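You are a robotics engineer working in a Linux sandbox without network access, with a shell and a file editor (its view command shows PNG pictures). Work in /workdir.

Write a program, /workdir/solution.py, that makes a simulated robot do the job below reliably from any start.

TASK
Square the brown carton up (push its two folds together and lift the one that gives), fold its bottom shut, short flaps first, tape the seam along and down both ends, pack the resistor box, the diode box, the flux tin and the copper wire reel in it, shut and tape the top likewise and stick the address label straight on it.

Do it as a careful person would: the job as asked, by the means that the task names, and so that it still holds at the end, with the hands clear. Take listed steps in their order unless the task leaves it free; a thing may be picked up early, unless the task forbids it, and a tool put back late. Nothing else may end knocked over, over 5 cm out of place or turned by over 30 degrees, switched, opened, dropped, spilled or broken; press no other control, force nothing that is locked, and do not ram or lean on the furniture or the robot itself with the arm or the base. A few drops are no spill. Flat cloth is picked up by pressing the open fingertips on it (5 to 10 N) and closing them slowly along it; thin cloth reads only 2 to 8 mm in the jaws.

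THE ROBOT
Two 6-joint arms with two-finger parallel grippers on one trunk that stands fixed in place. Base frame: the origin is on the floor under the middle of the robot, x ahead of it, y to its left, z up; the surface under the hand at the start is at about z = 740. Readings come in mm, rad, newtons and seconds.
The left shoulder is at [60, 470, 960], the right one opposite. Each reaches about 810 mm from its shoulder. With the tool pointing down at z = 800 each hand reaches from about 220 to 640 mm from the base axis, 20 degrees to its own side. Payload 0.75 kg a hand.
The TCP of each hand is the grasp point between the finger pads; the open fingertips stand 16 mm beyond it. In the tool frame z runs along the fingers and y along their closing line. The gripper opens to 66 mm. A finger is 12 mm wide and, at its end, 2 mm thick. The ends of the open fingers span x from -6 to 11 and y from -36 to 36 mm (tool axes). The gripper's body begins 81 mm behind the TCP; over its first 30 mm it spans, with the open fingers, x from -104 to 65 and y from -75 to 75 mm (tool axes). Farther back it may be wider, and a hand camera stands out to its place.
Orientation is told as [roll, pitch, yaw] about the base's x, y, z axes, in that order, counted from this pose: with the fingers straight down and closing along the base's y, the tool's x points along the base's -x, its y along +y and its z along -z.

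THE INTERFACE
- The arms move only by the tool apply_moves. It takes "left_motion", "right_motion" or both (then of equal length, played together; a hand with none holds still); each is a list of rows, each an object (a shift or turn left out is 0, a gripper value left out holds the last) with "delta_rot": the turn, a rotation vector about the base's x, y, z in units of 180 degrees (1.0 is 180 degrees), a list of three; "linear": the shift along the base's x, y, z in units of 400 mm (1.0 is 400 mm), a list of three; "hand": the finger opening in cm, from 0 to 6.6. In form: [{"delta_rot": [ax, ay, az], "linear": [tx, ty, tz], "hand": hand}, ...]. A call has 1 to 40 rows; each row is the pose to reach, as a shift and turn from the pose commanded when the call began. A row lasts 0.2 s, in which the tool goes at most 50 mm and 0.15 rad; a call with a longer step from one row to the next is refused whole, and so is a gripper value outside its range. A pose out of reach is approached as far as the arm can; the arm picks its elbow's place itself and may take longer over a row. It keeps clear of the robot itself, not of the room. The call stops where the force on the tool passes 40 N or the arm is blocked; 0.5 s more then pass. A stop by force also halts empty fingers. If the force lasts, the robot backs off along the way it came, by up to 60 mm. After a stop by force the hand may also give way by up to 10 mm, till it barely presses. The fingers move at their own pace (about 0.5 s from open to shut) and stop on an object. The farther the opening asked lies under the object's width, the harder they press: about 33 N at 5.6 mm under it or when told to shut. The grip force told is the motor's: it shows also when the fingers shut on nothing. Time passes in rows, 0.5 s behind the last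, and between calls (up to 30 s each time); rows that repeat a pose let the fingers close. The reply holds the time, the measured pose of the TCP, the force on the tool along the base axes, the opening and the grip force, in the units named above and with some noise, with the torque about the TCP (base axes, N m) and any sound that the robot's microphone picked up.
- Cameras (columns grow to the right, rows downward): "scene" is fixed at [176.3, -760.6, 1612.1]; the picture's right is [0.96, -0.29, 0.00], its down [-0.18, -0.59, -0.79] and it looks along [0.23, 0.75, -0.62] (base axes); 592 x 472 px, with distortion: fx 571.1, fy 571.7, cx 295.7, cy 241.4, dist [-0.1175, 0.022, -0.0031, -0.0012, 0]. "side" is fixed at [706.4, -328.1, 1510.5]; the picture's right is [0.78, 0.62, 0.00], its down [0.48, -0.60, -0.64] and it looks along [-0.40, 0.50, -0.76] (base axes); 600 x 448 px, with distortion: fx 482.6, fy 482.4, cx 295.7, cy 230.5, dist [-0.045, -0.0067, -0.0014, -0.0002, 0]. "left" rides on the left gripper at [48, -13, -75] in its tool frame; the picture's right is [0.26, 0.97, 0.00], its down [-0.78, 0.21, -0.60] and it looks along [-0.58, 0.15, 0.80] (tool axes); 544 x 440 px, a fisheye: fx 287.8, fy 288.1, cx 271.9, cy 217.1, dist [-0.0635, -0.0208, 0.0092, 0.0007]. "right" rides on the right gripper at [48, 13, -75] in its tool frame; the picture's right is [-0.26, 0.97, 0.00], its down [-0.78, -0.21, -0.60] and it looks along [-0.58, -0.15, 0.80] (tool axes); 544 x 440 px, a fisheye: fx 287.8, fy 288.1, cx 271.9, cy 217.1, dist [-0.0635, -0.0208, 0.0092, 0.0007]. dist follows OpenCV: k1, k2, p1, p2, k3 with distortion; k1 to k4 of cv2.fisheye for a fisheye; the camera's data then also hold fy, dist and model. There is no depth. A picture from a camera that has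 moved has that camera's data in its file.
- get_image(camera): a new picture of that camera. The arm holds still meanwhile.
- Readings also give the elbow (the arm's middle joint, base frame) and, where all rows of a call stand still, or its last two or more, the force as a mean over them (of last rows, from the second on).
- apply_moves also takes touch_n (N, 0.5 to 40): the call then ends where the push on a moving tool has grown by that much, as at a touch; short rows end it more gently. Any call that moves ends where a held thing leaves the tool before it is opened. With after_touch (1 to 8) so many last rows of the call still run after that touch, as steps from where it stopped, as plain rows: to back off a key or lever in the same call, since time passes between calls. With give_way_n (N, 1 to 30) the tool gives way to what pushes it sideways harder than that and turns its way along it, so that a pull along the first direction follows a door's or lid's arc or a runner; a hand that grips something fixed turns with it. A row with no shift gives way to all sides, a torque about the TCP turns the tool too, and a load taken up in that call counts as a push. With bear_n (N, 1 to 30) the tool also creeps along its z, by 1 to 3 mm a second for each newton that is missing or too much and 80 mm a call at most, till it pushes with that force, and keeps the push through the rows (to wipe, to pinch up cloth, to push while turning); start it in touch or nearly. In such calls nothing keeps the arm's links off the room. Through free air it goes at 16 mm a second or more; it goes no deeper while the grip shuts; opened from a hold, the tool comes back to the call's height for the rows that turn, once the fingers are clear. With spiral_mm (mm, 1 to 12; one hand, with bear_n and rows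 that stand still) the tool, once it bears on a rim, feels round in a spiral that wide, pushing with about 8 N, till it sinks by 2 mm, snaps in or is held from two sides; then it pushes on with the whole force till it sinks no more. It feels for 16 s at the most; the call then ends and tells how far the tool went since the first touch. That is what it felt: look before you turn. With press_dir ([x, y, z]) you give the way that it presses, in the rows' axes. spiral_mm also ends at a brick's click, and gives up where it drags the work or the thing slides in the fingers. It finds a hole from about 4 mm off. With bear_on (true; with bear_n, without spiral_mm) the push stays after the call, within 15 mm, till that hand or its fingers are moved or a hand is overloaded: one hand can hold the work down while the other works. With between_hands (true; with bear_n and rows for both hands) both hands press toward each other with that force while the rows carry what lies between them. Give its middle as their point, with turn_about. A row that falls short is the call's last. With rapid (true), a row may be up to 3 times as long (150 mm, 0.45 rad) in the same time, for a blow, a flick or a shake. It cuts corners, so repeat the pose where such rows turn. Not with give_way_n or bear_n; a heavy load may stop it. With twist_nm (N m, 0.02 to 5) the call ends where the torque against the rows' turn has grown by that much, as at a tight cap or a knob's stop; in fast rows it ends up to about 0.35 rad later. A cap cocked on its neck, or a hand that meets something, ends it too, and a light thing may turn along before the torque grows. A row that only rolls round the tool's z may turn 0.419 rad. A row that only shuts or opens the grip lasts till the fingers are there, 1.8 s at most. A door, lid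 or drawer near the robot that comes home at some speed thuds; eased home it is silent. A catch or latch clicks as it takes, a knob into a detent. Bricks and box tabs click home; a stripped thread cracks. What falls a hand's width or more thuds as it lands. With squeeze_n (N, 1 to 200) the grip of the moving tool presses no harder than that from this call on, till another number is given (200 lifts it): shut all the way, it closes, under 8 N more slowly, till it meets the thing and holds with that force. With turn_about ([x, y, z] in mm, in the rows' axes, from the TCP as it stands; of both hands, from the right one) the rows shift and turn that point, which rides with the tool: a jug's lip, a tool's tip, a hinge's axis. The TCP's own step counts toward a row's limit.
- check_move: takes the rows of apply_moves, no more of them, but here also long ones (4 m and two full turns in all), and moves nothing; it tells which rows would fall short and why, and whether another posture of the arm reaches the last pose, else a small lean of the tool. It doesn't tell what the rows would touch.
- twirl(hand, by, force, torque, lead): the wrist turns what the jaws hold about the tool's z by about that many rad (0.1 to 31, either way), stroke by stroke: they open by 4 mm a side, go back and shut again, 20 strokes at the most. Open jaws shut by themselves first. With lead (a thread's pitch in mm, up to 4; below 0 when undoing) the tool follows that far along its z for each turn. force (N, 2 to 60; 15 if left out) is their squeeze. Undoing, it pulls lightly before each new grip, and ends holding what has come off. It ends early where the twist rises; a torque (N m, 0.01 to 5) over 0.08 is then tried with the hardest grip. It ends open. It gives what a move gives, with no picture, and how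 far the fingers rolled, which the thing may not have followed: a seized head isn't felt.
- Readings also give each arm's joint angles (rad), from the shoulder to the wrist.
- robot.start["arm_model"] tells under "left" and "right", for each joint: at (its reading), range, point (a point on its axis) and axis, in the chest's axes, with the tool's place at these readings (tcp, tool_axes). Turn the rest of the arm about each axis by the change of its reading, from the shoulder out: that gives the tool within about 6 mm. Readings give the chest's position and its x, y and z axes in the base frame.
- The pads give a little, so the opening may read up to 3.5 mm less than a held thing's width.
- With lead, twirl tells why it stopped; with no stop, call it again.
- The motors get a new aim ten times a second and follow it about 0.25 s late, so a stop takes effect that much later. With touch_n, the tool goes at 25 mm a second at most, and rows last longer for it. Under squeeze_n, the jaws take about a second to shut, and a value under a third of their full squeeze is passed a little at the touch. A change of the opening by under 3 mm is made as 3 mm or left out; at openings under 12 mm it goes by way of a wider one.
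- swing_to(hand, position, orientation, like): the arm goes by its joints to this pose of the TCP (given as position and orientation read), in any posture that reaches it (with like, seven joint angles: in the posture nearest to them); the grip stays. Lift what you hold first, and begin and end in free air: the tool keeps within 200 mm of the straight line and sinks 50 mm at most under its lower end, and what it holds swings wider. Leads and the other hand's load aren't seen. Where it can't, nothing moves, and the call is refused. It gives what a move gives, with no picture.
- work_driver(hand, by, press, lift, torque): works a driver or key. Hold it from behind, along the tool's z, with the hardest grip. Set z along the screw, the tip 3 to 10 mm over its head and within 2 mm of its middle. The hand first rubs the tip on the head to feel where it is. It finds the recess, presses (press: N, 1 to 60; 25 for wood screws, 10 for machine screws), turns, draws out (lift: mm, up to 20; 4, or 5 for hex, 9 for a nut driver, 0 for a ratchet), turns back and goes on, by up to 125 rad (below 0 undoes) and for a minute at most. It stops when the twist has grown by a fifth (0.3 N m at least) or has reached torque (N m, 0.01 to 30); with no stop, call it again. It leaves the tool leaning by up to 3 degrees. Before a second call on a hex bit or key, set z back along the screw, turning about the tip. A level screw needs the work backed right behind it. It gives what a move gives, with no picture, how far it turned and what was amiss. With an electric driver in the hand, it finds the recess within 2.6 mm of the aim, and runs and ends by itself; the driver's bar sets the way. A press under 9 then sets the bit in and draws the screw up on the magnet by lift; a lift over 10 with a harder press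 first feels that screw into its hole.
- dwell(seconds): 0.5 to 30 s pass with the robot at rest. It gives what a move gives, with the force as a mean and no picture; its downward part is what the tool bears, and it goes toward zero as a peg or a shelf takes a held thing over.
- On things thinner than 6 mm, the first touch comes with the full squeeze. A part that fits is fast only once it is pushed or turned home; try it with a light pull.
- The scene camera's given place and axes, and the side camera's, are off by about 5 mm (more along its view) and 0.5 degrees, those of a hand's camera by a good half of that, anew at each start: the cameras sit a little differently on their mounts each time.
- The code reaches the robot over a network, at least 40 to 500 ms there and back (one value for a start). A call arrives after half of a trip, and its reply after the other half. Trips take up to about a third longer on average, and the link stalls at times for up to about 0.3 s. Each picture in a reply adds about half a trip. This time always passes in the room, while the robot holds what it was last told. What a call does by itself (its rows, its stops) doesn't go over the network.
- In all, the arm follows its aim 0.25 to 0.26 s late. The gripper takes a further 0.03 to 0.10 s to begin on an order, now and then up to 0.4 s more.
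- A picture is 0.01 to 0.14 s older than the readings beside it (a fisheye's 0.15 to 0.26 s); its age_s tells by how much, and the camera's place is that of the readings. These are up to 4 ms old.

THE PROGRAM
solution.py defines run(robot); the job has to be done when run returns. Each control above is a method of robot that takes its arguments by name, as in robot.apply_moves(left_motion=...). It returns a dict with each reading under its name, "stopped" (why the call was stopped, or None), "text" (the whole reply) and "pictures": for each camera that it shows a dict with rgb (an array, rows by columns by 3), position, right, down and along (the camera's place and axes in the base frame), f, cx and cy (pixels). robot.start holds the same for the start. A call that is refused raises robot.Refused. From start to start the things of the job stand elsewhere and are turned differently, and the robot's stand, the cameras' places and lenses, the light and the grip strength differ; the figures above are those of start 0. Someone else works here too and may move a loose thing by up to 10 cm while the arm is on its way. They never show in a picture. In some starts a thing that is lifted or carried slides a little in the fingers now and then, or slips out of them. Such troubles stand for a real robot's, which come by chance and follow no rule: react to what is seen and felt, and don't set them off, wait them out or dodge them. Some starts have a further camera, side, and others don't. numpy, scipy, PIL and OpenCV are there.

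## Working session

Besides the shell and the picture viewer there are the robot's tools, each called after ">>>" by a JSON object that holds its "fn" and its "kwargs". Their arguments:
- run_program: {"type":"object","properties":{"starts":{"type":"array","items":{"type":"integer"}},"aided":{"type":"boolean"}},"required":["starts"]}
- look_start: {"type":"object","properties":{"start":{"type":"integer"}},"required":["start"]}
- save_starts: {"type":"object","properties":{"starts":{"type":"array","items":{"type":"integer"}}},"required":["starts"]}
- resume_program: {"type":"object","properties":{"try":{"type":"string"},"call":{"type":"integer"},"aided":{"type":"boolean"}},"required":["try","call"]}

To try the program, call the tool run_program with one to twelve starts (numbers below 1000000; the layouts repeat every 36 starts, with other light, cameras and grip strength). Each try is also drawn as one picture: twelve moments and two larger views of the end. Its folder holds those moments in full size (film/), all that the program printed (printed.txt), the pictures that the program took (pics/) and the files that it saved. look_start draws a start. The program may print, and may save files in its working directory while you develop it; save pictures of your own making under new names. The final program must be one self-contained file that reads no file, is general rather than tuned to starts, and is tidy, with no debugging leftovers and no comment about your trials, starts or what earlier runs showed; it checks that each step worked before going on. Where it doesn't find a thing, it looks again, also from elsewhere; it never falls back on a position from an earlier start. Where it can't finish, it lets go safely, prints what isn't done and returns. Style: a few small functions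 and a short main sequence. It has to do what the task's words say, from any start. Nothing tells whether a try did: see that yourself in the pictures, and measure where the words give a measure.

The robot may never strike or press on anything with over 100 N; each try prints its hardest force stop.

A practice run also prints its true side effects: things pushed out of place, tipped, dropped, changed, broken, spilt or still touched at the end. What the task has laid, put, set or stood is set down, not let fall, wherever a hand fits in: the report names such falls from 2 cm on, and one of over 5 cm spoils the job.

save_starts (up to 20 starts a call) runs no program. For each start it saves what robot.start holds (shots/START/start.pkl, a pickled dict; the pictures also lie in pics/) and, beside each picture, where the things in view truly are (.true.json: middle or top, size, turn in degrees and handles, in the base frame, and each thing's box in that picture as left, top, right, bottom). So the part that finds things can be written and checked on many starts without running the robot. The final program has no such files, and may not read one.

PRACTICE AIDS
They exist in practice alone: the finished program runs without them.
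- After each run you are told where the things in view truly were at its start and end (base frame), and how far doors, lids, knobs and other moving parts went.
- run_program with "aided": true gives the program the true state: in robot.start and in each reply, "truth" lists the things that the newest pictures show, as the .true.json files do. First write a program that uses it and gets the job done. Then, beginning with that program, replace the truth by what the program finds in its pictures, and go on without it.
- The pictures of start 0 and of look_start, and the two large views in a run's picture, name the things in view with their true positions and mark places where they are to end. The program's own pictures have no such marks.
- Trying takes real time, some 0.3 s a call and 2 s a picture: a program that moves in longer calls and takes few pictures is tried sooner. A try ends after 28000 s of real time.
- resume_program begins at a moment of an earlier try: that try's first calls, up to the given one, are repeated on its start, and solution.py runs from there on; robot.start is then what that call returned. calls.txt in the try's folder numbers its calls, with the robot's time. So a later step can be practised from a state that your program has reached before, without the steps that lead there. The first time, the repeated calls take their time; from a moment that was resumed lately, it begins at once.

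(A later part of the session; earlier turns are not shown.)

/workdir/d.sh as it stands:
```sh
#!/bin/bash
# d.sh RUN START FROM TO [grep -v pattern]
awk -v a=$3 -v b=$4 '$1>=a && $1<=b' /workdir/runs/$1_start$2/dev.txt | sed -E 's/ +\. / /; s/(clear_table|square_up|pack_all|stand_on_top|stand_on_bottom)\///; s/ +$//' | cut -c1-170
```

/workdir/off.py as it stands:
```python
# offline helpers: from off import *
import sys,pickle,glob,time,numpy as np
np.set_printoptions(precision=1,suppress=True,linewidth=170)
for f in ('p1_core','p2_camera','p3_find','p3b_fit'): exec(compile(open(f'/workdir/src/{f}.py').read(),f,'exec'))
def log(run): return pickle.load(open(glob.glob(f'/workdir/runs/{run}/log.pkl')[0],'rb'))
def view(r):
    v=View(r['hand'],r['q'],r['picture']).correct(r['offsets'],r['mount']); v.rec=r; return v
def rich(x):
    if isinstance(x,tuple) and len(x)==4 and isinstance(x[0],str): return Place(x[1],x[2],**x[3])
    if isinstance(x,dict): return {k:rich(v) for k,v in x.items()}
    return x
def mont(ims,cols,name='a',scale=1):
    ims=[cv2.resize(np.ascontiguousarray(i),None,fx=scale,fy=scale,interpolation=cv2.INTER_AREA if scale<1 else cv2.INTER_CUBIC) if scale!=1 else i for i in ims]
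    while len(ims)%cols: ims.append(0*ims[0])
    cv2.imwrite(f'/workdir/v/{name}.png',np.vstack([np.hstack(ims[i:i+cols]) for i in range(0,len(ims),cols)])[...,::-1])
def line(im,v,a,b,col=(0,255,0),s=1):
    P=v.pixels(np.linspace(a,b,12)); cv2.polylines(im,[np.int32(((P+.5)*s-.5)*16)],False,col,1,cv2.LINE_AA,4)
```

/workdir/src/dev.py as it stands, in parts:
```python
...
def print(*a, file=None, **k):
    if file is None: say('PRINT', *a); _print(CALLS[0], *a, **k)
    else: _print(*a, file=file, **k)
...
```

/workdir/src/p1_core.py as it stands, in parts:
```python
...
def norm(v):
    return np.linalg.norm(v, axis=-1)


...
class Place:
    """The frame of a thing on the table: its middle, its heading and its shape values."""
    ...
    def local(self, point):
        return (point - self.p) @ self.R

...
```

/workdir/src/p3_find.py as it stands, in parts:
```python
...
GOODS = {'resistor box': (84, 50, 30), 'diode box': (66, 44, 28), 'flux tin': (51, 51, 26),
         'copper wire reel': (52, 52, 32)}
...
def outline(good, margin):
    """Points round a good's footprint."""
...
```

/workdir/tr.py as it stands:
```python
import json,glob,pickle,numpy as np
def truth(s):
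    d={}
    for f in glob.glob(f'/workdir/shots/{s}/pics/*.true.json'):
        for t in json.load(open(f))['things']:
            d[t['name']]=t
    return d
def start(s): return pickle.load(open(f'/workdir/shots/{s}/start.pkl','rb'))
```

```bash
cd /workdir && cat > t10.py <<'E'
from off import *
for run in ['086_start%d'%s for s in (13,24,25,4,6,11)]+['088_start%d'%s for s in (0,25,31,4,1)]:
    out=[]
    for e in log(run):
        if e['kind']=='carton' and 'square_up' in e['where'] and e['true']:
            t=rich(e['true']); T=e['T']
            th=[T[k]['now'] for k in ('brown carton right wall','brown carton left wall') if k in T]
            zs=[round(T[k]['centre'][2],1) for k in ('brown carton','brown carton right wall','brown carton left wall','brown carton back wall') if k in T]
            out.append('c%d %s th%s z%s'%(e['call'],t.p.round(0),th[:1],zs))
    print(run,*out[:4],sep='\n    ')
E
python3 t10.py; grep -E "^(23[89]|24[0-3]) " runs/088_start0/dev.txt | cut -c1-200; sed -n '/resistor box TRUE/p;/diode box TRUE/p;/tin TRUE/p;/reel TRUE/p' runs/088_start0/dev.txt | cut -c1-140 | head -40
```

```text
086_start13
    c97 [372. 267. 746.] th[2.0] z[744.0, 748.0, 751.0]
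    c133 [377. 220. 818.] th[83.4] z[742.0, 818.0, 818.0, 894.0]
086_start24
    c152 [490. 320. 746.] th[2.0] z[744.0, 748.0, 751.0]
    c168 [371. 291. 746.] th[2.0] z[744.0, 748.0, 751.0]
    c181 [366. 287. 746.] th[2.0] z[744.0, 748.0, 751.0]
    c213 [368. 226. 818.] th[83.2] z[742.0, 818.0, 818.0, 894.0]
086_start25
    c146 [386. 265. 746.] th[2.0] z[744.0, 748.0, 751.0]
    c159 [371. 267. 746.] th[2.0] z[744.0, 748.0, 751.0]
    c187 [369. 259. 746.] th[2.0] z[744.0, 748.0, 751.0]
    c200 [369. 266. 746.] th[2.0] z[744.0, 748.0, 751.0]
086_start4
    c122 [371. 269. 746.] th[2.0] z[744.0, 748.0, 751.0]
    c154 [371. 136. 746.] th[2.0] z[742.0, 744.0, 751.0]
    c166 [371. 136. 746.] th[2.0] z[744.0, 748.0, 751.0]
    c181 [367. 263. 746.] th[2.0] z[744.0, 748.0, 751.0]
086_start6
    c118 [375. 271. 746.] th[2.0] z[744.0, 748.0, 751.0]
    c154 [378. 221. 818.] th[82.7] z[742.0, 818.0, 818.0, 894.0]
086_start11
    c167 [373. 287. 746.] th[2.0] z[744.0, 748.0, 751.0]
    c200 [369. 228. 818.] th[82.2] z[742.0, 818.0, 818.0, 894.0]
088_start0
    c215 [499. 264. 746.] th[2.0] z[744.0, 748.0, 751.0]
    c231 [371. 265. 746.] th[2.0] z[744.0, 748.0, 751.0]
    c258 [370. 238. 746.] th[2.0] z[744.0, 748.0, 751.0]
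    c273 [369. 268. 746.] th[2.0] z[744.0, 748.0, 751.0]
088_start25
    c143 [386. 265. 746.] th[2.0] z[744.0, 748.0, 751.0]
    c156 [368. 269. 746.] th[2.0] z[744.0, 748.0, 751.0]
    c192 [336. 227. 746.] th[2.0] z[744.0, 748.0, 751.0]
    c204 [376. 264. 746.] th[2.0] z[744.0, 748.0, 751.0]
088_start31
    c192 [372. 300. 746.] th[2.0] z[744.0, 748.0, 751.0]
    c207 [359. 289. 746.] th[2.0] z[744.0, 748.0, 751.0]
    c240 [325. 261. 746.] th[2.0] z[744.0, 748.0, 751.0]
    c252 [372. 284. 746.] th[2.0] z[744.0, 748.0, 751.0]
088_start4
    c124 [357. 270. 746.] th[2.0] z[744.0, 748.0, 751.0]
    c140 [371. 262. 746.] th[2.0] z[744.0, 748.0, 751.0]
    c172 [370. 242. 746.] th[2.0] z[744.0, 748.0, 751.0]
    c187 [372. 265. 746.] th[2.0] z[744.0, 748.0, 751.0]
088_start1
    c125 [374. 259. 746.] th[2.0] z[744.0, 748.0, 751.0]
    c158 [376. 266. 746.] th[2.0] z[744.0, 748.0, 751.0]
    c196 [379. 215. 818.] th[85.1] z[742.0, 818.0, 819.0, 895.0]
238    . square_up/cage_folds t406 l 375,468,762 e-1,-1,0 F-1,0,2 w7  
239    . square_up/cage_folds t408 l 373,466,739 e1,-1,-1 F-9,1,12 w6 r 377,64,758 e-4,-4,-15 F-6,-9,20 w18  
240    . square_up/cage_folds t410 l 372,452,740 e1,0,-2 F1,12,11 w7 r 367,80,758 e6,-8,-1 F-5,-6,2 w18  
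241    . square_up/cage_folds t411 l 371,442,741 e3,11,-2 F2,1,1 w7 r 362,86,761 e11,-14,-4 F-3,-4,2 w18  
242    . square_up/pop/press_folds t412 l 369,430,742 e5,11,-2 F4,2,-2 w7 r 365,101,774 e9,-14,-10 F-5,-6,2 w18  
242 PRINT square the carton up: a finger has slipped off its fold
243    . withdraw/release t413 l 369,430,742 e0,0,0 F0,0,0 w7  
85 clear_table/find_good good resistor box TRUE 322,143,755 y92 
85 clear_table/find_good good diode box TRUE 362,37,754 y-105 
85 clear_table/find_good good flux tin TRUE 406,-71,753 y-173 
85 clear_table/find_good good copper wire reel TRUE 324,-79,756 y95 
85 clear_table/park/find_good good resistor box TRUE 322,143,755 y92 
85 clear_table/park/find_good good diode box TRUE 362,37,754 y-105 
89 clear_table/park/pick/find_good good diode box TRUE 362,37,754 y-105 
104 clear_table/park/find_good good diode box TRUE 351,-13,754 y151 
110 clear_table/park/find_good good copper wire reel TRUE 324,-79,756 y95 
114 clear_table/park/pick/find_good good copper wire reel TRUE 324,-79,756 y95 
134 clear_table/park/find_good good copper wire reel TRUE 334,-97,756 y137 
140 clear_table/park/find_good good resistor box TRUE 322,143,755 y92 
140 clear_table/park/find_good good flux tin TRUE 406,-71,753 y-173 
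144 clear_table/park/pick/find_good good flux tin TRUE 406,-71,753 y-173 
157 clear_table/park/find_good good flux tin TRUE 405,-97,753 y180 
163 clear_table/park/find_good good resistor box TRUE 322,143,755 y92 
167 clear_table/park/pick/find_good good resistor box TRUE 322,143,755 y92 
182 clear_table/park/find_good good resistor box TRUE 364,-19,783 y-32 
192 clear_table/park/find_good good resistor box TRUE 364,-19,783 y-32 
196 clear_table/park/pick/find_good good resistor box TRUE 364,-19,783 y-32 
209 clear_table/park/find_good good resistor box TRUE 367,-78,786 y91 
```

```bash
cd /workdir && cat src/dry.py && ./d.sh 088 17 84 110 | head -30 && python3 - <<'E'
from off import *
for e in log('088_start17')[20:29]:
    print(e['kind'], e.get('args'), e['true'][1:3] if e.get('true') else None)
E
```

```text
# offline kinematic dry run: python3 src/dry.py layout [verbose]
import sys,time; sys.path.insert(0,'/workdir')
for f in ('p1_core','p2_camera','p3_find','p3b_fit','p3c_look','p4_steps','p5_main'): exec(compile(open(f'/workdir/src/{f}.py').read(),f,'exec'))
from tr import truth,start
import pickle
np.set_printoptions(precision=2,suppress=True,linewidth=170)
def where():
    f=sys._getframe(); o=[]
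    while f:
        if f.f_code.co_filename in('p4_steps','p3c_look') and f.f_code.co_name not in('attempt','<lambda>','first_found','looks'): o.append(f.f_code.co_name)
        if f.f_code.co_name=='travel' and 'travel' not in o: o.append('travel')
        f=f.f_back
    return '/'.join(o[::-1])
class Fake:
    class Refused(Exception): pass
    def __init__(s,n):
        st=start(n); s.q={h:np.delete(st[h+'_joint angles'],2) for h in HANDS}; s.w={h:66 for h in HANDS}; s.t=0; s.n=0; s.worst={}; s.start=s.reply(); s.T=truth(n); s.pics=0
        T=s.T; pl=[t for k,t in T.items() if 'black banana' in k]; s.dx=50*(n in(17,24,29))-50*(n==15); s.dy=50*(n in (11,12,14,16,24,26,29,31,32))
    def reply(s):
        r=dict(stopped=None,text='heard: rip, rip',t=s.t)
        for h in HANDS:
            p,R=forward(h,s.q[h]); r.update({h+'_position':p,h+'_orientation':Rotation.from_matrix(R@DOWN).as_euler('xyz'),h+'_joint angles':np.insert(s.q[h],2,0),h+'_gripper_width':s.w[h]})
        return r
    def note(s,k,v): key=(where(),k); s.worst[key]=min(s.worst.get(key,1e9),v)
    def check(s,hs):
        B={h:arm_balls(h,s.q[h]) for h in HANDS}; a,b=B.values(); s.note('gap',(norm(a[:,None,:3]-b[:,:3])-a[:,None,3]-b[:,3]).min()+10)
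        for h in hs:
            b=B[h]; body=np.vstack([b[:15],b[17:19],b[21:]]); g=s.g
            s.note(h[0]+'lim',200*leeway(s.q[h])); s.note(h[0]+'wall',(640+s.dy-b[:,1]-b[:,3]).min()); s.note(h[0]+'card',((670+s.dx+np.maximum(b[:,2]-740,0)*.4-b[:,0])*.93-b[:,3]).min())
            s.note(h[0]+'plate',clearance(b[:-2],[(vec(0,0,700),np.eye(3),vec(150,600,133))]+BASES)); s.note(h[0]+'table',(body[:,2]-body[:,3]-740).min()); s.note(h[0]+'rear',b[23,0]+80)
            if 'feeder' in g.known: s.note(h[0]+'feeder',clearance(b,[block_of(g.known['feeder']),block_of(g.known['label'])]))
            goods=[block_of(p) for k,p in g.known.items() if k in GOODS]
            if goods and not any(k in where() for k in('park','pack')): s.note(h[0]+'goods',clearance(b,goods)+5)
            if g.carton and ('travel' in where() or 'label' in where() or 'pick' in where() or 'gun' in where()): s.note(h[0]+'carton',clearance(b if 'travel' in where() else body,g.blocks))
    def apply_moves(s,**m):
        s.n+=1; base={k[:-7]:forward(k[:-7],s.q[k[:-7]]) for k in m}
        for rows in zip(*m.values()):
            for h,r in zip(base,rows):
                q=inverse(h,(base[h][0]+400*vec(*r['linear']),cv2.Rodrigues(np.pi*vec(*r['delta_rot']))[0]@base[h][1]),s.q[h][4]); s.note(h[0]+'jump',100*(.6-abs(q-s.q[h]).max())); s.q[h]=q
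                if 'hand' in r: s.w[h]=max(10*r['hand'],(22 if 'gun' in where() or 'roll' in where() else 48 if 'pick' in where() else 4))
            s.t+=.2; s.check(base)
        s.t+=.8; return s.reply()
    def swing_to(s,hand,position,orientation,like): s.n+=1; s.t+=2; s.q[hand]=inverse(hand,(vec(*position),Rotation.from_euler('xyz',orientation).as_matrix()@DOWN),like[5]); return s.reply()
    def dwell(s,seconds): s.n+=1; s.t+=seconds; return s.reply()
def photograph(arm): arm.rig.robot.pics+=1; arm.rig.robot.n+=2; return arm.hand
def fit_errors(v): return np.zeros((2,12)),1
def fit_good(g,name,v):
    t=g.robot.T.get(name,{'centre':[300,0,755],'yaw':90}); return g.known.get(name) or Place(t['centre'],t['yaw'],size=GOODS[name])
def fit_label(g,v): t=g.robot.T['address label']; return Place(t['centre'],t['yaw']+90)
def fit_gun(g,v): t=g.robot.T.get('red tape gun',{'centre':[443+g.robot.dx,550+g.robot.dy,769],'yaw':0}); return Place(t['centre'],t['yaw'])
def fit_grip(g,v): return hanging(122)
def fit_carton(g,v):
    if g.carton: return g.carton.shifted()
    t=g.robot.T['brown carton inside']; yaw=t['yaw']+90; return carton_at(vec(*t['top'][:2],745)+turn(Z,yaw)@(45,-75,0),yaw,lie='lying',shear=2)
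_pf=press_folds
def press_folds(*a): return 0*_pf(*a)
_park=park
def park(g,name,c):
    b=g.known[name]; r=_park(g,name,c); a=g.known[name]
    if a is not b or not r: print(' ',name[0],'%d,%d'%tuple(b.p[:2]),'>%d,%d,%d'%(*a.p[:2],a.yaw) if r else 'NOROOM',end='')
    return r
_Rig=Rig
def Rig(robot): robot.g=_Rig(robot); return robot.g
def rooms(g):
    o=[]; g.carton=carton_at((355,285,792.5),5,closed=True,left=-50,right=-50)
    while len(g.known)>2:
        r,n=max((best_grasp(LEFT,g.known[n],obstacles(g,n))[0],n) for n in GOODS if n in g.known); o.append('%s%d%s'%(n[0],r,'WAY'*int(in_the_way(g,outline(g.known[n],0))))); del g.known[n]
    print(' |',*o,end='')
if len(sys.argv)>2 and sys.argv[2]=='park': JOB=JOB[1:2]+(rooms,)
elif len(sys.argv)>2: JOB=JOB[1:]
for n in eval('('+sys.argv[1]+',)'):
    r=Fake(n); t=time.time(); print(n,end=''); run(r); print('  calls',r.n,'pics',r.pics,'t',round(r.t),'cpu',round(time.time()-t)); by={}
    for (w,k),v in r.worst.items():
        if v<12 and not(k.endswith('carton') and v>0): by.setdefault(w,[]).append('%s %d'%(k,v))
    for w,l in by.items(): print('     ',w,':',', '.join(l))
85 find_label label TRUE 610,-43,815 y18
85 find_good good resistor box TRUE 407,38,755 y-97
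85 find_good good diode box TRUE 493,31,754 y30
85 find_good good flux tin TRUE 467,-61,753 y-115
85 find_good good copper wire reel TRUE 352,-98,756 y-175
85 park/find_good good resistor box TRUE 407,38,755 y-97
86 park/pick t184 r 301,-170,1019 e-1,0,1 F2,5,2 w66
87 park/pick t186 l 404,22,868 e1,-1,-2 F-6,8,0 w66
89 park/pick/find_good good resistor box TRUE 407,38,755 y-97
90 park/pick t189 l 404,22,797 e1,0,-1 F1,-3,1 w66
91 park/pick t190 l 404,22,757 e1,0,-1 F2,-2,2 w66
92 park/pick t192 l 404,22,755 e1,0,1 F-4,6,2 w66
93 park/pick t193 l 406,21,760 e-1,1,-4 F-2,1,-3 w66
94 park/pick t194 l 406,22,755 e-1,0,1 F2,-2,3 w66
95 park/pick t195 l 406,23,756 e-1,-1,0 F2,-4,-3 w66
96 park/pick t196 l 406,23,756 e-1,-1,0 F3,-4,0 w48
97 park/pick t198 l 405,22,865 e0,0,1 F-1,2,-3 w48
98 park/set_down t200 l 399,-40,865 e0,-1,1 F-4,7,0 w48
99 park/set_down t201 l 399,-40,802 e0,-2,-1 F0,-2,1 w48
100 park/set_down t202 l 399,-41,799 e0,0,2 F-4,6,0 w48
101 park/set_down t204 l 400,-44,808 e-1,2,-7 F4,-7,-3 w48
102 park/set_down t205 l 399,-40,796 e0,-1,5 F0,0,1 w48
103 park/set_down t206 l 399,-40,798 e0,-1,3 F-1,1,-4 w48
104 park/set_down t208 l 400,-43,763 e-1,1,-6 F0,1,6 w48
105 park/set_down t209 l 398,-41,756 e1,0,1 F-3,4,1 w59
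106 park/set_down t211 l 399,-42,796 e0,1,0 F0,0,-3 w59
107 park/set_down t212 l 398,-42,866 e1,1,0 F-2,2,-3 w59
109 park/find_good good resistor box TRUE 391,-30,755 y-60
110 park/find_good t216 l 409,213,1051 e-1,2,1 F4,-4,2 w66
gun () (array([485., 555., 769.]), 0.0)
carton () (array([506.2, 269.5, 746.2]), np.float64(2.2906100426385336))
label () (array([610., -43., 815.]), 18.0)
good ('resistor box',) (array([407.,  38., 755.]), -97.0)
good ('diode box',) (array([493.,  31., 754.]), 30.0)
good ('flux tin',) (array([467., -61., 753.]), -115.0)
good ('copper wire reel',) (array([352., -98., 756.]), -175.0)
good ('resistor box',) (array([407.,  38., 755.]), -97.0)
good ('resistor box',) (array([407.,  38., 755.]), -97.0)
```

```bash
cd /workdir && ./d.sh 088 31 130 156 | cut -c1-140
```

```text
130 park/set_down t236 l 459,14,814 e-1,8,-15 F0,-1,-3 w42
131 park/set_down t237 l 456,25,790 e1,-3,9 F1,-1,2 w42
132 park/set_down t239 l 469,23,773 e-12,-1,-18 F-1,7,20 w42
133 park/set_down t241 l 459,26,746 e-2,-4,9 F1,1,2 w53
134 park/set_down t242 l 458,27,790 e-1,-5,4 F1,-1,-4 w53
135 park/set_down t243 l 458,25,863 e-1,-3,1 F0,0,-2 w53
137 park/find_good good diode box TRUE 459,25,754 y-2
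138 park/find_good t247 l 407,215,1048 e1,1,4 F6,-4,2 w66
139 park/find_good t250 r 378,-51,1020 e1,0,-2 F-6,-8,-4 w66
143 park/find_good good flux tin TRUE 540,206,753 y-61
144 park/pick t258 r 301,-169,1018 e-1,-1,2 F2,4,2 w66
145 park/pick t260 l 543,202,862 e0,0,0 F-6,3,1 w66
147 park/pick/find_good good flux tin TRUE 540,206,753 y-61
148 park/pick t263 l 543,203,792 e-1,-1,0 F1,0,2 w66
149 park/pick t264 l 542,202,790 e1,-1,2 F1,-1,2 w66
150 park/pick t265 l 543,201,792 e0,1,0 F-5,3,1 w66
151 park/pick t266 l 543,201,753 e0,1,-1 F2,-1,2 w66
152 park/pick t268 l 542,199,752 e1,2,0 F-1,-1,3 w0
152 PRINT move the flux tin out of the way: it is not in the fingers
153 withdraw/release t269 l 542,200,752 e0,-1,0 F2,0,-2 w0
154 withdraw/release t270 l 541,200,752 e0,0,0 F2,-1,0 w15
155 withdraw/release t273 l 534,213,858 e-1,1,1 F1,1,-3 w15
156 withdraw/release t273 r 301,-171,1017 e0,0,0 F1,2,1 w66
```

```bash
cd /workdir && ./d.sh 088 31 112 133 | cut -c1-140; ./d.sh 088 17 110 135 | cut -c1-190 | grep -v "TRUE"; grep -E "TRUE" runs/088_start31/dev.txt | sed -n 1,8p | cut -c1-120
```

```text
113 park/pick/find_good good diode box TRUE 412,45,754 y-89
114 park/pick t211 l 410,32,796 e2,0,-2 F0,0,2 w62
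115 park/pick t212 l 412,33,792 e0,-1,2 F-4,5,0 w62
116 park/pick t213 l 414,33,797 e-2,0,-3 F5,-4,-2 w62
117 park/pick t214 l 413,33,792 e-1,-1,2 F-2,0,2 w62
118 park/pick t215 l 413,34,793 e-1,-1,1 F2,-2,-4 w62
119 park/pick t217 l 412,30,759 e0,3,-5 F-4,3,7 w61
120 park/pick t218 l 410,32,750 e2,0,4 F0,0,3 w62
121 park/pick t219 l 411,32,755 e1,1,-1 F-2,-1,-2 w61
122 park/pick t220 l 411,33,753 e1,0,1 F-7,4,2 w61
123 park/pick t221 l 411,33,752 e2,0,2 F-11,6,2 w61
124 park/pick t222 l 417,35,753 e-5,-2,1 F-3,2,1 w42
125 park/pick t224 l 416,35,865 e-4,-2,-1 F0,-1,-4 w42
126 park/set_down t231 l 457,23,865 e0,-1,-1 F0,0,1 w42
127 park/set_down t233 l 459,17,828 e-2,5,-28 F-9,6,22 w42
128 park/set_down t234 l 449,13,802 e8,9,-3 F-9,-2,10 w43
129 park/set_down t235 l 462,37,779 e-5,-14,20 F-5,6,1 w42
130 park/set_down t236 l 459,14,814 e-1,8,-15 F0,-1,-3 w42
131 park/set_down t237 l 456,25,790 e1,-3,9 F1,-1,2 w42
132 park/set_down t239 l 469,23,773 e-12,-1,-18 F-1,7,20 w42
133 park/set_down t241 l 459,26,746 e-2,-4,9 F1,1,2 w53
110 park/find_good t216 l 409,213,1051 e-1,2,1 F4,-4,2 w66
111 park/find_good t219 r 379,-52,1018 e0,1,0 F-7,-10,-4 w66
116 park/pick t225 r 301,-171,1019 e-1,1,1 F3,5,2 w66
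117 park/pick t229 l 505,35,871 e-1,2,-7 F0,-1,2 w66
120 park/pick t232 l 501,41,789 e3,-3,6 F-5,10,1 w62
121 park/pick t233 l 506,33,800 e-2,3,-6 F7,-10,-2 w62
122 park/pick t234 l 503,36,799 e0,1,-5 F-7,10,1 w62
123 park/pick t235 l 502,39,789 e1,-2,5 F-4,7,2 w62
124 park/pick t236 l 505,35,796 e-1,2,-2 F-1,2,-2 w62
125 park/pick t238 l 506,33,772 e-2,4,-18 F2,-4,2 w62  left hand out of reach, approached as far as the arm can: row 4 (row 4: joint 2 at its end (1 is at the shoulder); 
126 park/pick t238 l 506,33,772 e0,0,1 F0,1,-1 w62
127 park/pick t239 r 300,-172,1018 e0,0,0 F0,0,-1 w66
127 PRINT move the diode box out of the way: a pose was out of reach
128 withdraw/release t240 l 506,33,772 e0,0,0 F0,0,-1 w62
129 withdraw/release t241 l 506,32,772 e0,0,-1 F-1,2,0 w66
130 withdraw/release t244 l 481,20,874 e-1,-1,-2 F-1,2,-3 w66
131 withdraw/release t245 r 300,-172,1018 e0,0,0 F1,0,0 w66
132 withdraw/release t246 l 480,19,875 e0,1,0 F2,-3,-1 w66
133 withdraw/release t247 r 301,-172,1018 e0,0,0 F0,0,-1 w66
134 park/find_good t251 l 408,215,1051 e0,1,0 F5,-4,2 w66
135 park/find_good t254 r 378,-51,1018 e1,0,-1 F-7,-9,-5 w66
73 clear_table/find_gun gun TRUE 468,588,769 y-1 
79 clear_table/find_carton carton TRUE 371,300,746 y-10 llying s2 c0 n0 f0 r0 l0 t1
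85 clear_table/find_label label TRUE 521,40,815 y-2 
85 clear_table/find_good good resistor box TRUE 322,62,755 y128 
85 clear_table/find_good good diode box TRUE 412,45,754 y-89 
85 clear_table/find_good good flux tin TRUE 540,206,753 y-61 
85 clear_table/find_good good copper wire reel TRUE 398,-35,756 y98 
85 clear_table/park/find_good good resistor box TRUE 322,62,755 y128 
```

```bash
cd /workdir && python3 src/dry.py "*range(36)" park 2>&1 | cut -c1-200 | head -90
```

```text
0  r 322,143 >606,76,-60  d 362,37 >347,-15,-30 | f12 c12 d12 r7  calls 73 pics 11 t 116 cpu 2
      clear_table/park/set_down : lfeeder 5
1  d 393,-93 >395,-99,-90 | r12 f12 d12 c12  calls 43 pics 7 t 68 cpu 1
2  r 321,31 >318,-27,-90  d 442,46 >388,-34,-60 | c12 f10 d10 r12  calls 72 pics 11 t 100 cpu 1
3  r 330,1 >390,-45,-60 | c11 r12 f10 d-1  calls 42 pics 7 t 57 cpu 1
4  r 323,25 >337,-34,-90 | r12 f12 d12 c12  calls 43 pics 7 t 66 cpu 1
5  r 307,37 >297,-85,-90 | d12 c12 r12 f12  calls 42 pics 7 t 58 cpu 1
      clear_table/park/set_down/travel : gap 1
      clear_table/park/set_down : gap 0
6  r 318,26 >406,-88,-90 | c12 f3 r12 d0  calls 38 pics 7 t 47 cpu 1
7  r 333,11 >347,-46,-30  d 483,-2 >480,-67,-60 | c12 r12 f11 d2  calls 72 pics 11 t 96 cpu 2
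      clear_table/park/pick : rfeeder -7
      clear_table/park/set_down : rfeeder -5
8  r 318,65 >602,80,-60  d 423,25 >420,10,-90 | r12 f12 d12 c12  calls 73 pics 11 t 109 cpu 2
      clear_table/park/set_down/travel : llim 11
9  r 339,12 >393,-49,-90 | c12 f7 r12 d2  calls 42 pics 7 t 55 cpu 1
10  r 327,11 >365,-118,-90 | d12 c12 r4 f9  calls 42 pics 7 t 57 cpu 1
11  r 330,131 >587,169,-90  d 440,62 >482,-62,-30 | r12 f12 c12 d7  calls 72 pics 11 t 97 cpu 2
      clear_table/park/pick : lfeeder 6
      clear_table/park/set_down : lfeeder 6
12  r 322,54 >583,137,-90  d 410,62 >394,-52,-90 | r12 f12 c12 d12  calls 77 pics 11 t 107 cpu 2
      clear_table/park/pick : rfeeder 9
13 | r12 f12 c12 d-5  calls 19 pics 5 t 24 cpu 0
      clear_table/find_carton/travel : rlim 7
14  r 314,34 >324,10,-30  d 443,73 >485,-60,-30 | f12 d12 c12 r12  calls 77 pics 11 t 112 cpu 1
      clear_table/park/pick : rfeeder 0
15  d 398,-7 >409,-31,-30 | r12 c12 f1 d12  calls 42 pics 7 t 61 cpu 1
      clear_table/park/pick : lfeeder -1
      clear_table/park/set_down : lfeeder 2
16  r 337,94 >387,-12,-90  d 450,80 >464,9,-60 | d12 f12 c12 r12  calls 72 pics 11 t 91 cpu 1
      clear_table/park/set_down : lfeeder 4
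17  r 407,38 >391,-27,-60  d 493,31 >517,-13,-60 | c12 r12 f12 d6  calls 77 pics 11 t 111 cpu 2
      clear_table/park/pick : llim -16
      clear_table/park/set_down : lfeeder 0
18  r 325,7 >322,-40,-90 | r12 d12 c12 f12  calls 42 pics 7 t 55 cpu 1
19  r 322,28 >606,75,-60  d 447,18 >417,-37,-90 | r12 c12 f9 d12  calls 72 pics 11 t 94 cpu 2
20  r 341,6 >587,124,-90 | r12 f12 d12 c12  calls 42 pics 7 t 54 cpu 2
21  r 304,41 >385,-110,-90 | f12 c12 r12 d-17  calls 38 pics 7 t 50 cpu 1
22  r 287,18 >284,-20,-90  d 409,29 >382,-34,-60 | r12 f12 c12 d12  calls 72 pics 11 t 91 cpu 1
23  r 306,105 >366,-17,-30  d 409,62 >464,-10,-30 | c12 r12 f11 d12  calls 72 pics 11 t 103 cpu 2
      clear_table/find_carton/travel : rlim 10
      clear_table/park/set_down : lfeeder -2
24  r 359,74 >358,-3,-30 | f12 c12 r12 d-16  calls 42 pics 7 t 65 cpu 1
25  r 315,19 >343,-21,-60  d 421,21 >462,-21,-60 | f12 c12 r12 d4  calls 69 pics 11 t 99 cpu 2
      clear_table/park/set_down : lfeeder -3
26  r 296,47 >286,-28,-90  d 401,43 >405,14,-120 | f12 d12 c12 r12  calls 72 pics 11 t 101 cpu 1
27  r 334,86 >368,-63,-30  d 425,27 >452,-14,-90 | d12 c12 r12 f12  calls 72 pics 11 t 96 cpu 1
      clear_table/park/set_down : llim 11, lfeeder 0
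28  r 319,-6 >360,-65,-30 | c12 r12 f12 d-9  calls 42 pics 7 t 57 cpu 1
29  r 361,56 >505,-51,-60 | f12 d12 c12 r3  calls 42 pics 7 t 58 cpu 1
      clear_table/park/set_down : lfeeder 5
30  r 329,52 >380,-116,-90  d 458,30 >415,-32,-90 | d12 f12 c12 r12  calls 73 pics 11 t 101 cpu 1
31  r 322,62 >319,-34,-90  d 412,45 >445,22,0  f 540,206 >466,-55,-90 | c12 r12 d10 f2  calls 103 pics 15 t 146 cpu 4
      clear_table/park/pick : lfeeder -7
      clear_table/park/set_down : lfeeder 1
32  r 368,70 >359,0,-30  d 467,77 >478,0,-30 | c12 r12 f12 d12  calls 76 pics 11 t 115 cpu 2
      clear_table/park/pick : lfeeder 5
      clear_table/park/set_down : lfeeder 7
33  d 455,51 >447,-106,-60  f 536,-93 >496,-50,-90 | r12 c12 d3 f1  calls 73 pics 11 t 100 cpu 15
      clear_table/park/pick : rfeeder 6
      clear_table/park/set_down : rfeeder 9
34 | r12 d12 c12 f5  calls 19 pics 5 t 25 cpu 0
35  r 300,16 >297,-5,-90 | r12 f12 c12 d9  calls 42 pics 7 t 56 cpu 1
```

View /workdir/v/lay.png

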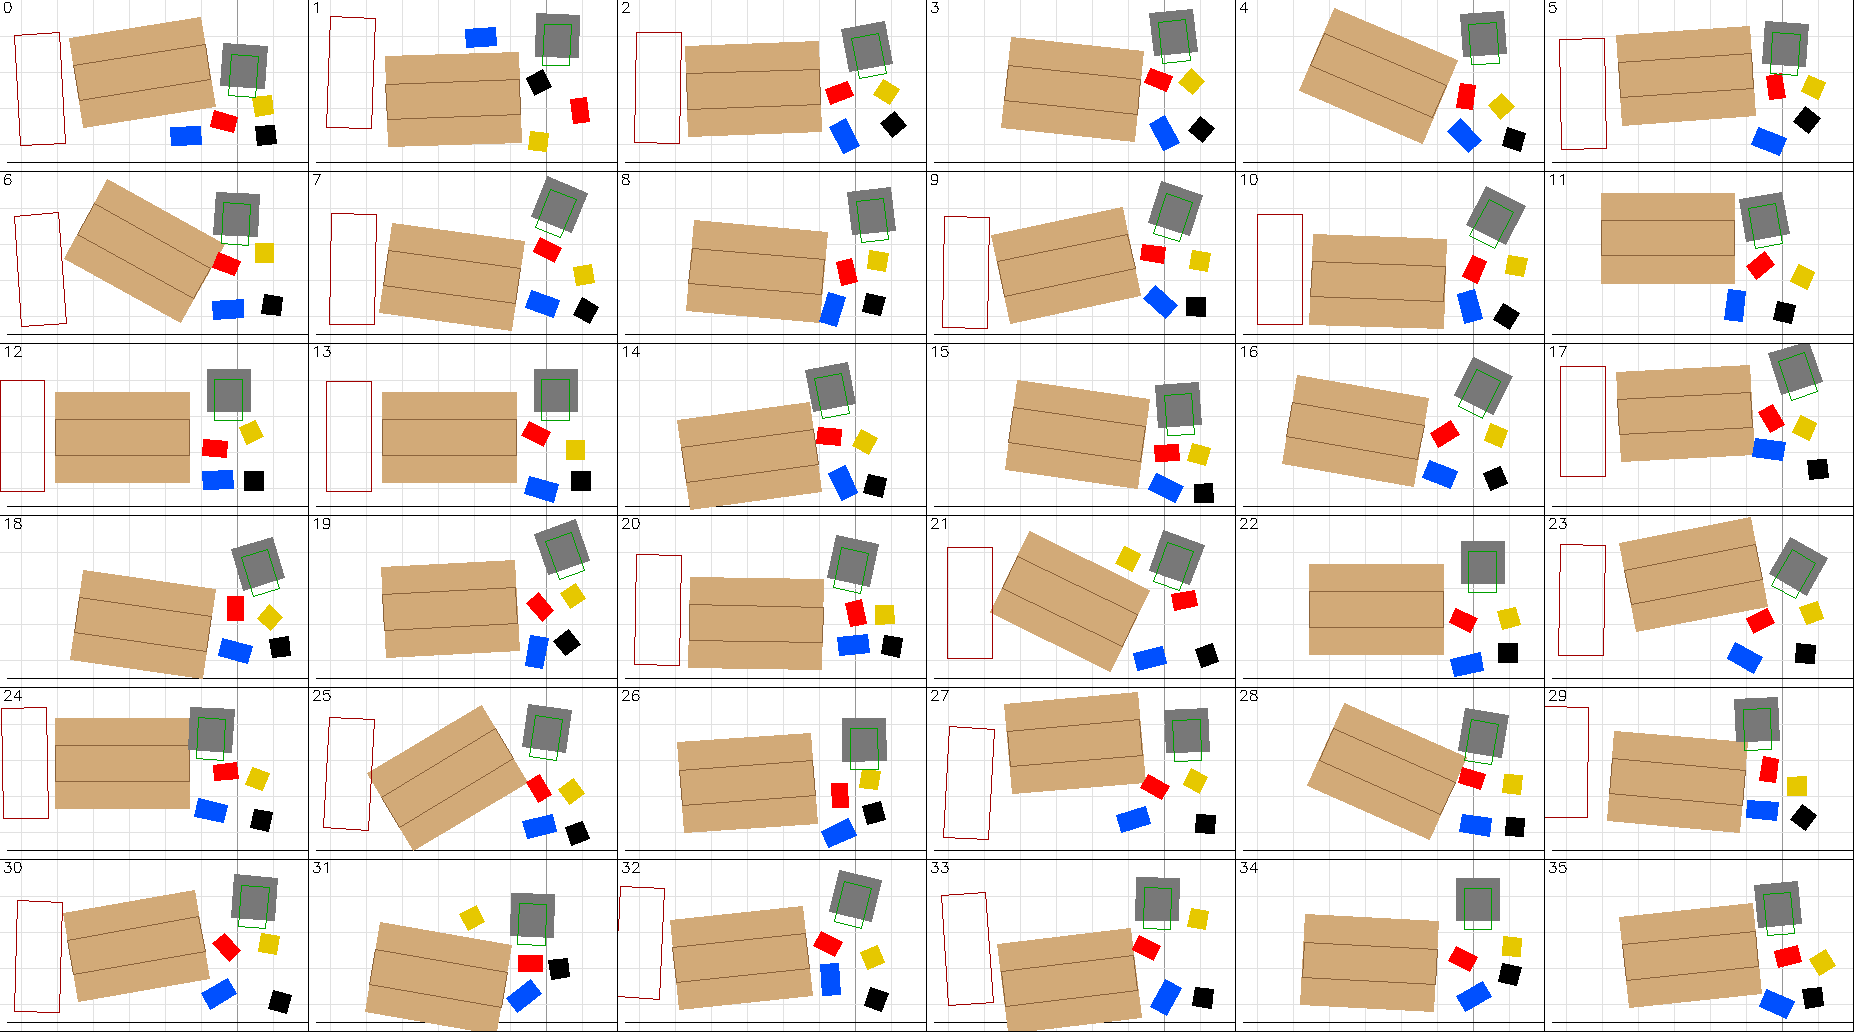

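```bash
cd /workdir && cat > t11.py <<'E'
from off import *
from tr import truth
for n in range(36):
    T=truth(n); L=Place(T['address label']['centre'],T['address label']['yaw']+90); o=[]
    for k in GOODS:
        if k not in T: continue
        t=T[k]; G=Place(t['centre'],t['yaw'],size=GOODS[k]); l=L.local(G.p); r=np.array([L.local(p) for p in outline(G,0)])
        d=norm(np.maximum(abs(l[:2])-(57,38),0)); e=norm(np.maximum(abs(r[:,:2])-(57,38),0)).min()
        if d<62: o.append('%s c%d rim%d at %d,%d rel%d'%(k[0],d,e,l[0],l[1],(G.yaw-L.yaw+90)%180-90))
    if o: print(n,*o,sep=' | ')
E
python3 t11.py; ls runs/088_start1/pics | head -50 | tr '\n' ' '
```

```text
0 | f c32 rim7 at -79,-60 rel11
1 | c c49 rim23 at -105,47 rel-61
2 | f c51 rim25 at -108,-28 rel-44
3 | d c45 rim24 at -99,54 rel64 | f c58 rim33 at -115,-37 rel-48
5 | d c36 rim0 at -93,19 rel13 | f c56 rim30 at -87,-85 rel-19
6 | d c56 rim25 at -113,20 rel71 | f c49 rim23 at -76,-83 rel-88
7 | d c46 rim21 at -103,-15 rel85
8 | f c55 rim30 at -112,-2 rel75
9 | d c55 rim27 at -112,21 rel-80
11 | d c48 rim13 at -105,33 rel-61
12 | f c41 rim15 at -90,-63 rel24
13 | d c41 rim19 at -95,54 rel63
14 | d c51 rim24 at -108,29 rel73
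15 | d c46 rim24 at -103,41 rel88 | f c58 rim32 at -114,-46 rel70
16 | f c59 rim34 at -83,-91 rel5
18 | d c59 rim25 at -73,94 rel-17
19 | f c54 rim29 at -111,16 rel-74
20 | d c56 rim18 at -113,-38 rel24
21 | d c30 rim7 at -78,-60 rel-60
23 | f c59 rim34 at -67,-96 rel-40
24 | d c32 rim10 at -88,-45 rel-82
26 | f c27 rim1 at -84,-14 rel82
27 | f c56 rim31 at -113,-19 rel60
28 | d c47 rim21 at -104,10 rel83
29 | d c57 rim20 at -114,-29 rel-10
30 | f c43 rim17 at -97,-51 rel-5
31 | d c52 rim28 at -109,1 rel-87
33 | d c53 rim21 at -110,29 rel63
000_left.json 000_left.png 000_right.json 000_right.png 000_scene.json 000_scene.png 000_side.json 000_side.png 007_right.json 007_right.png 011_right.json 011_right.png 015_right.json 015_right.png 019_right.json 019_right.png 023_right.json 023_right.png 027_right.json 027_right.png 031_right.json 031_right.png 037_right.json 037_right.png 042_right.json 042_right.png 047_left.json 047_left.png 051_left.json 051_left.png 055_left.json 055_left.png 059_left.json 059_left.png 063_left.json 063_left.png 067_left.json 067_left.png 071_left.json 071_left.png 076_left.json 076_left.png 080_left.json 080_left.png 085_left.json 085_left.png 089_left.json 089_left.png 095_left.json 095_left.png 
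```

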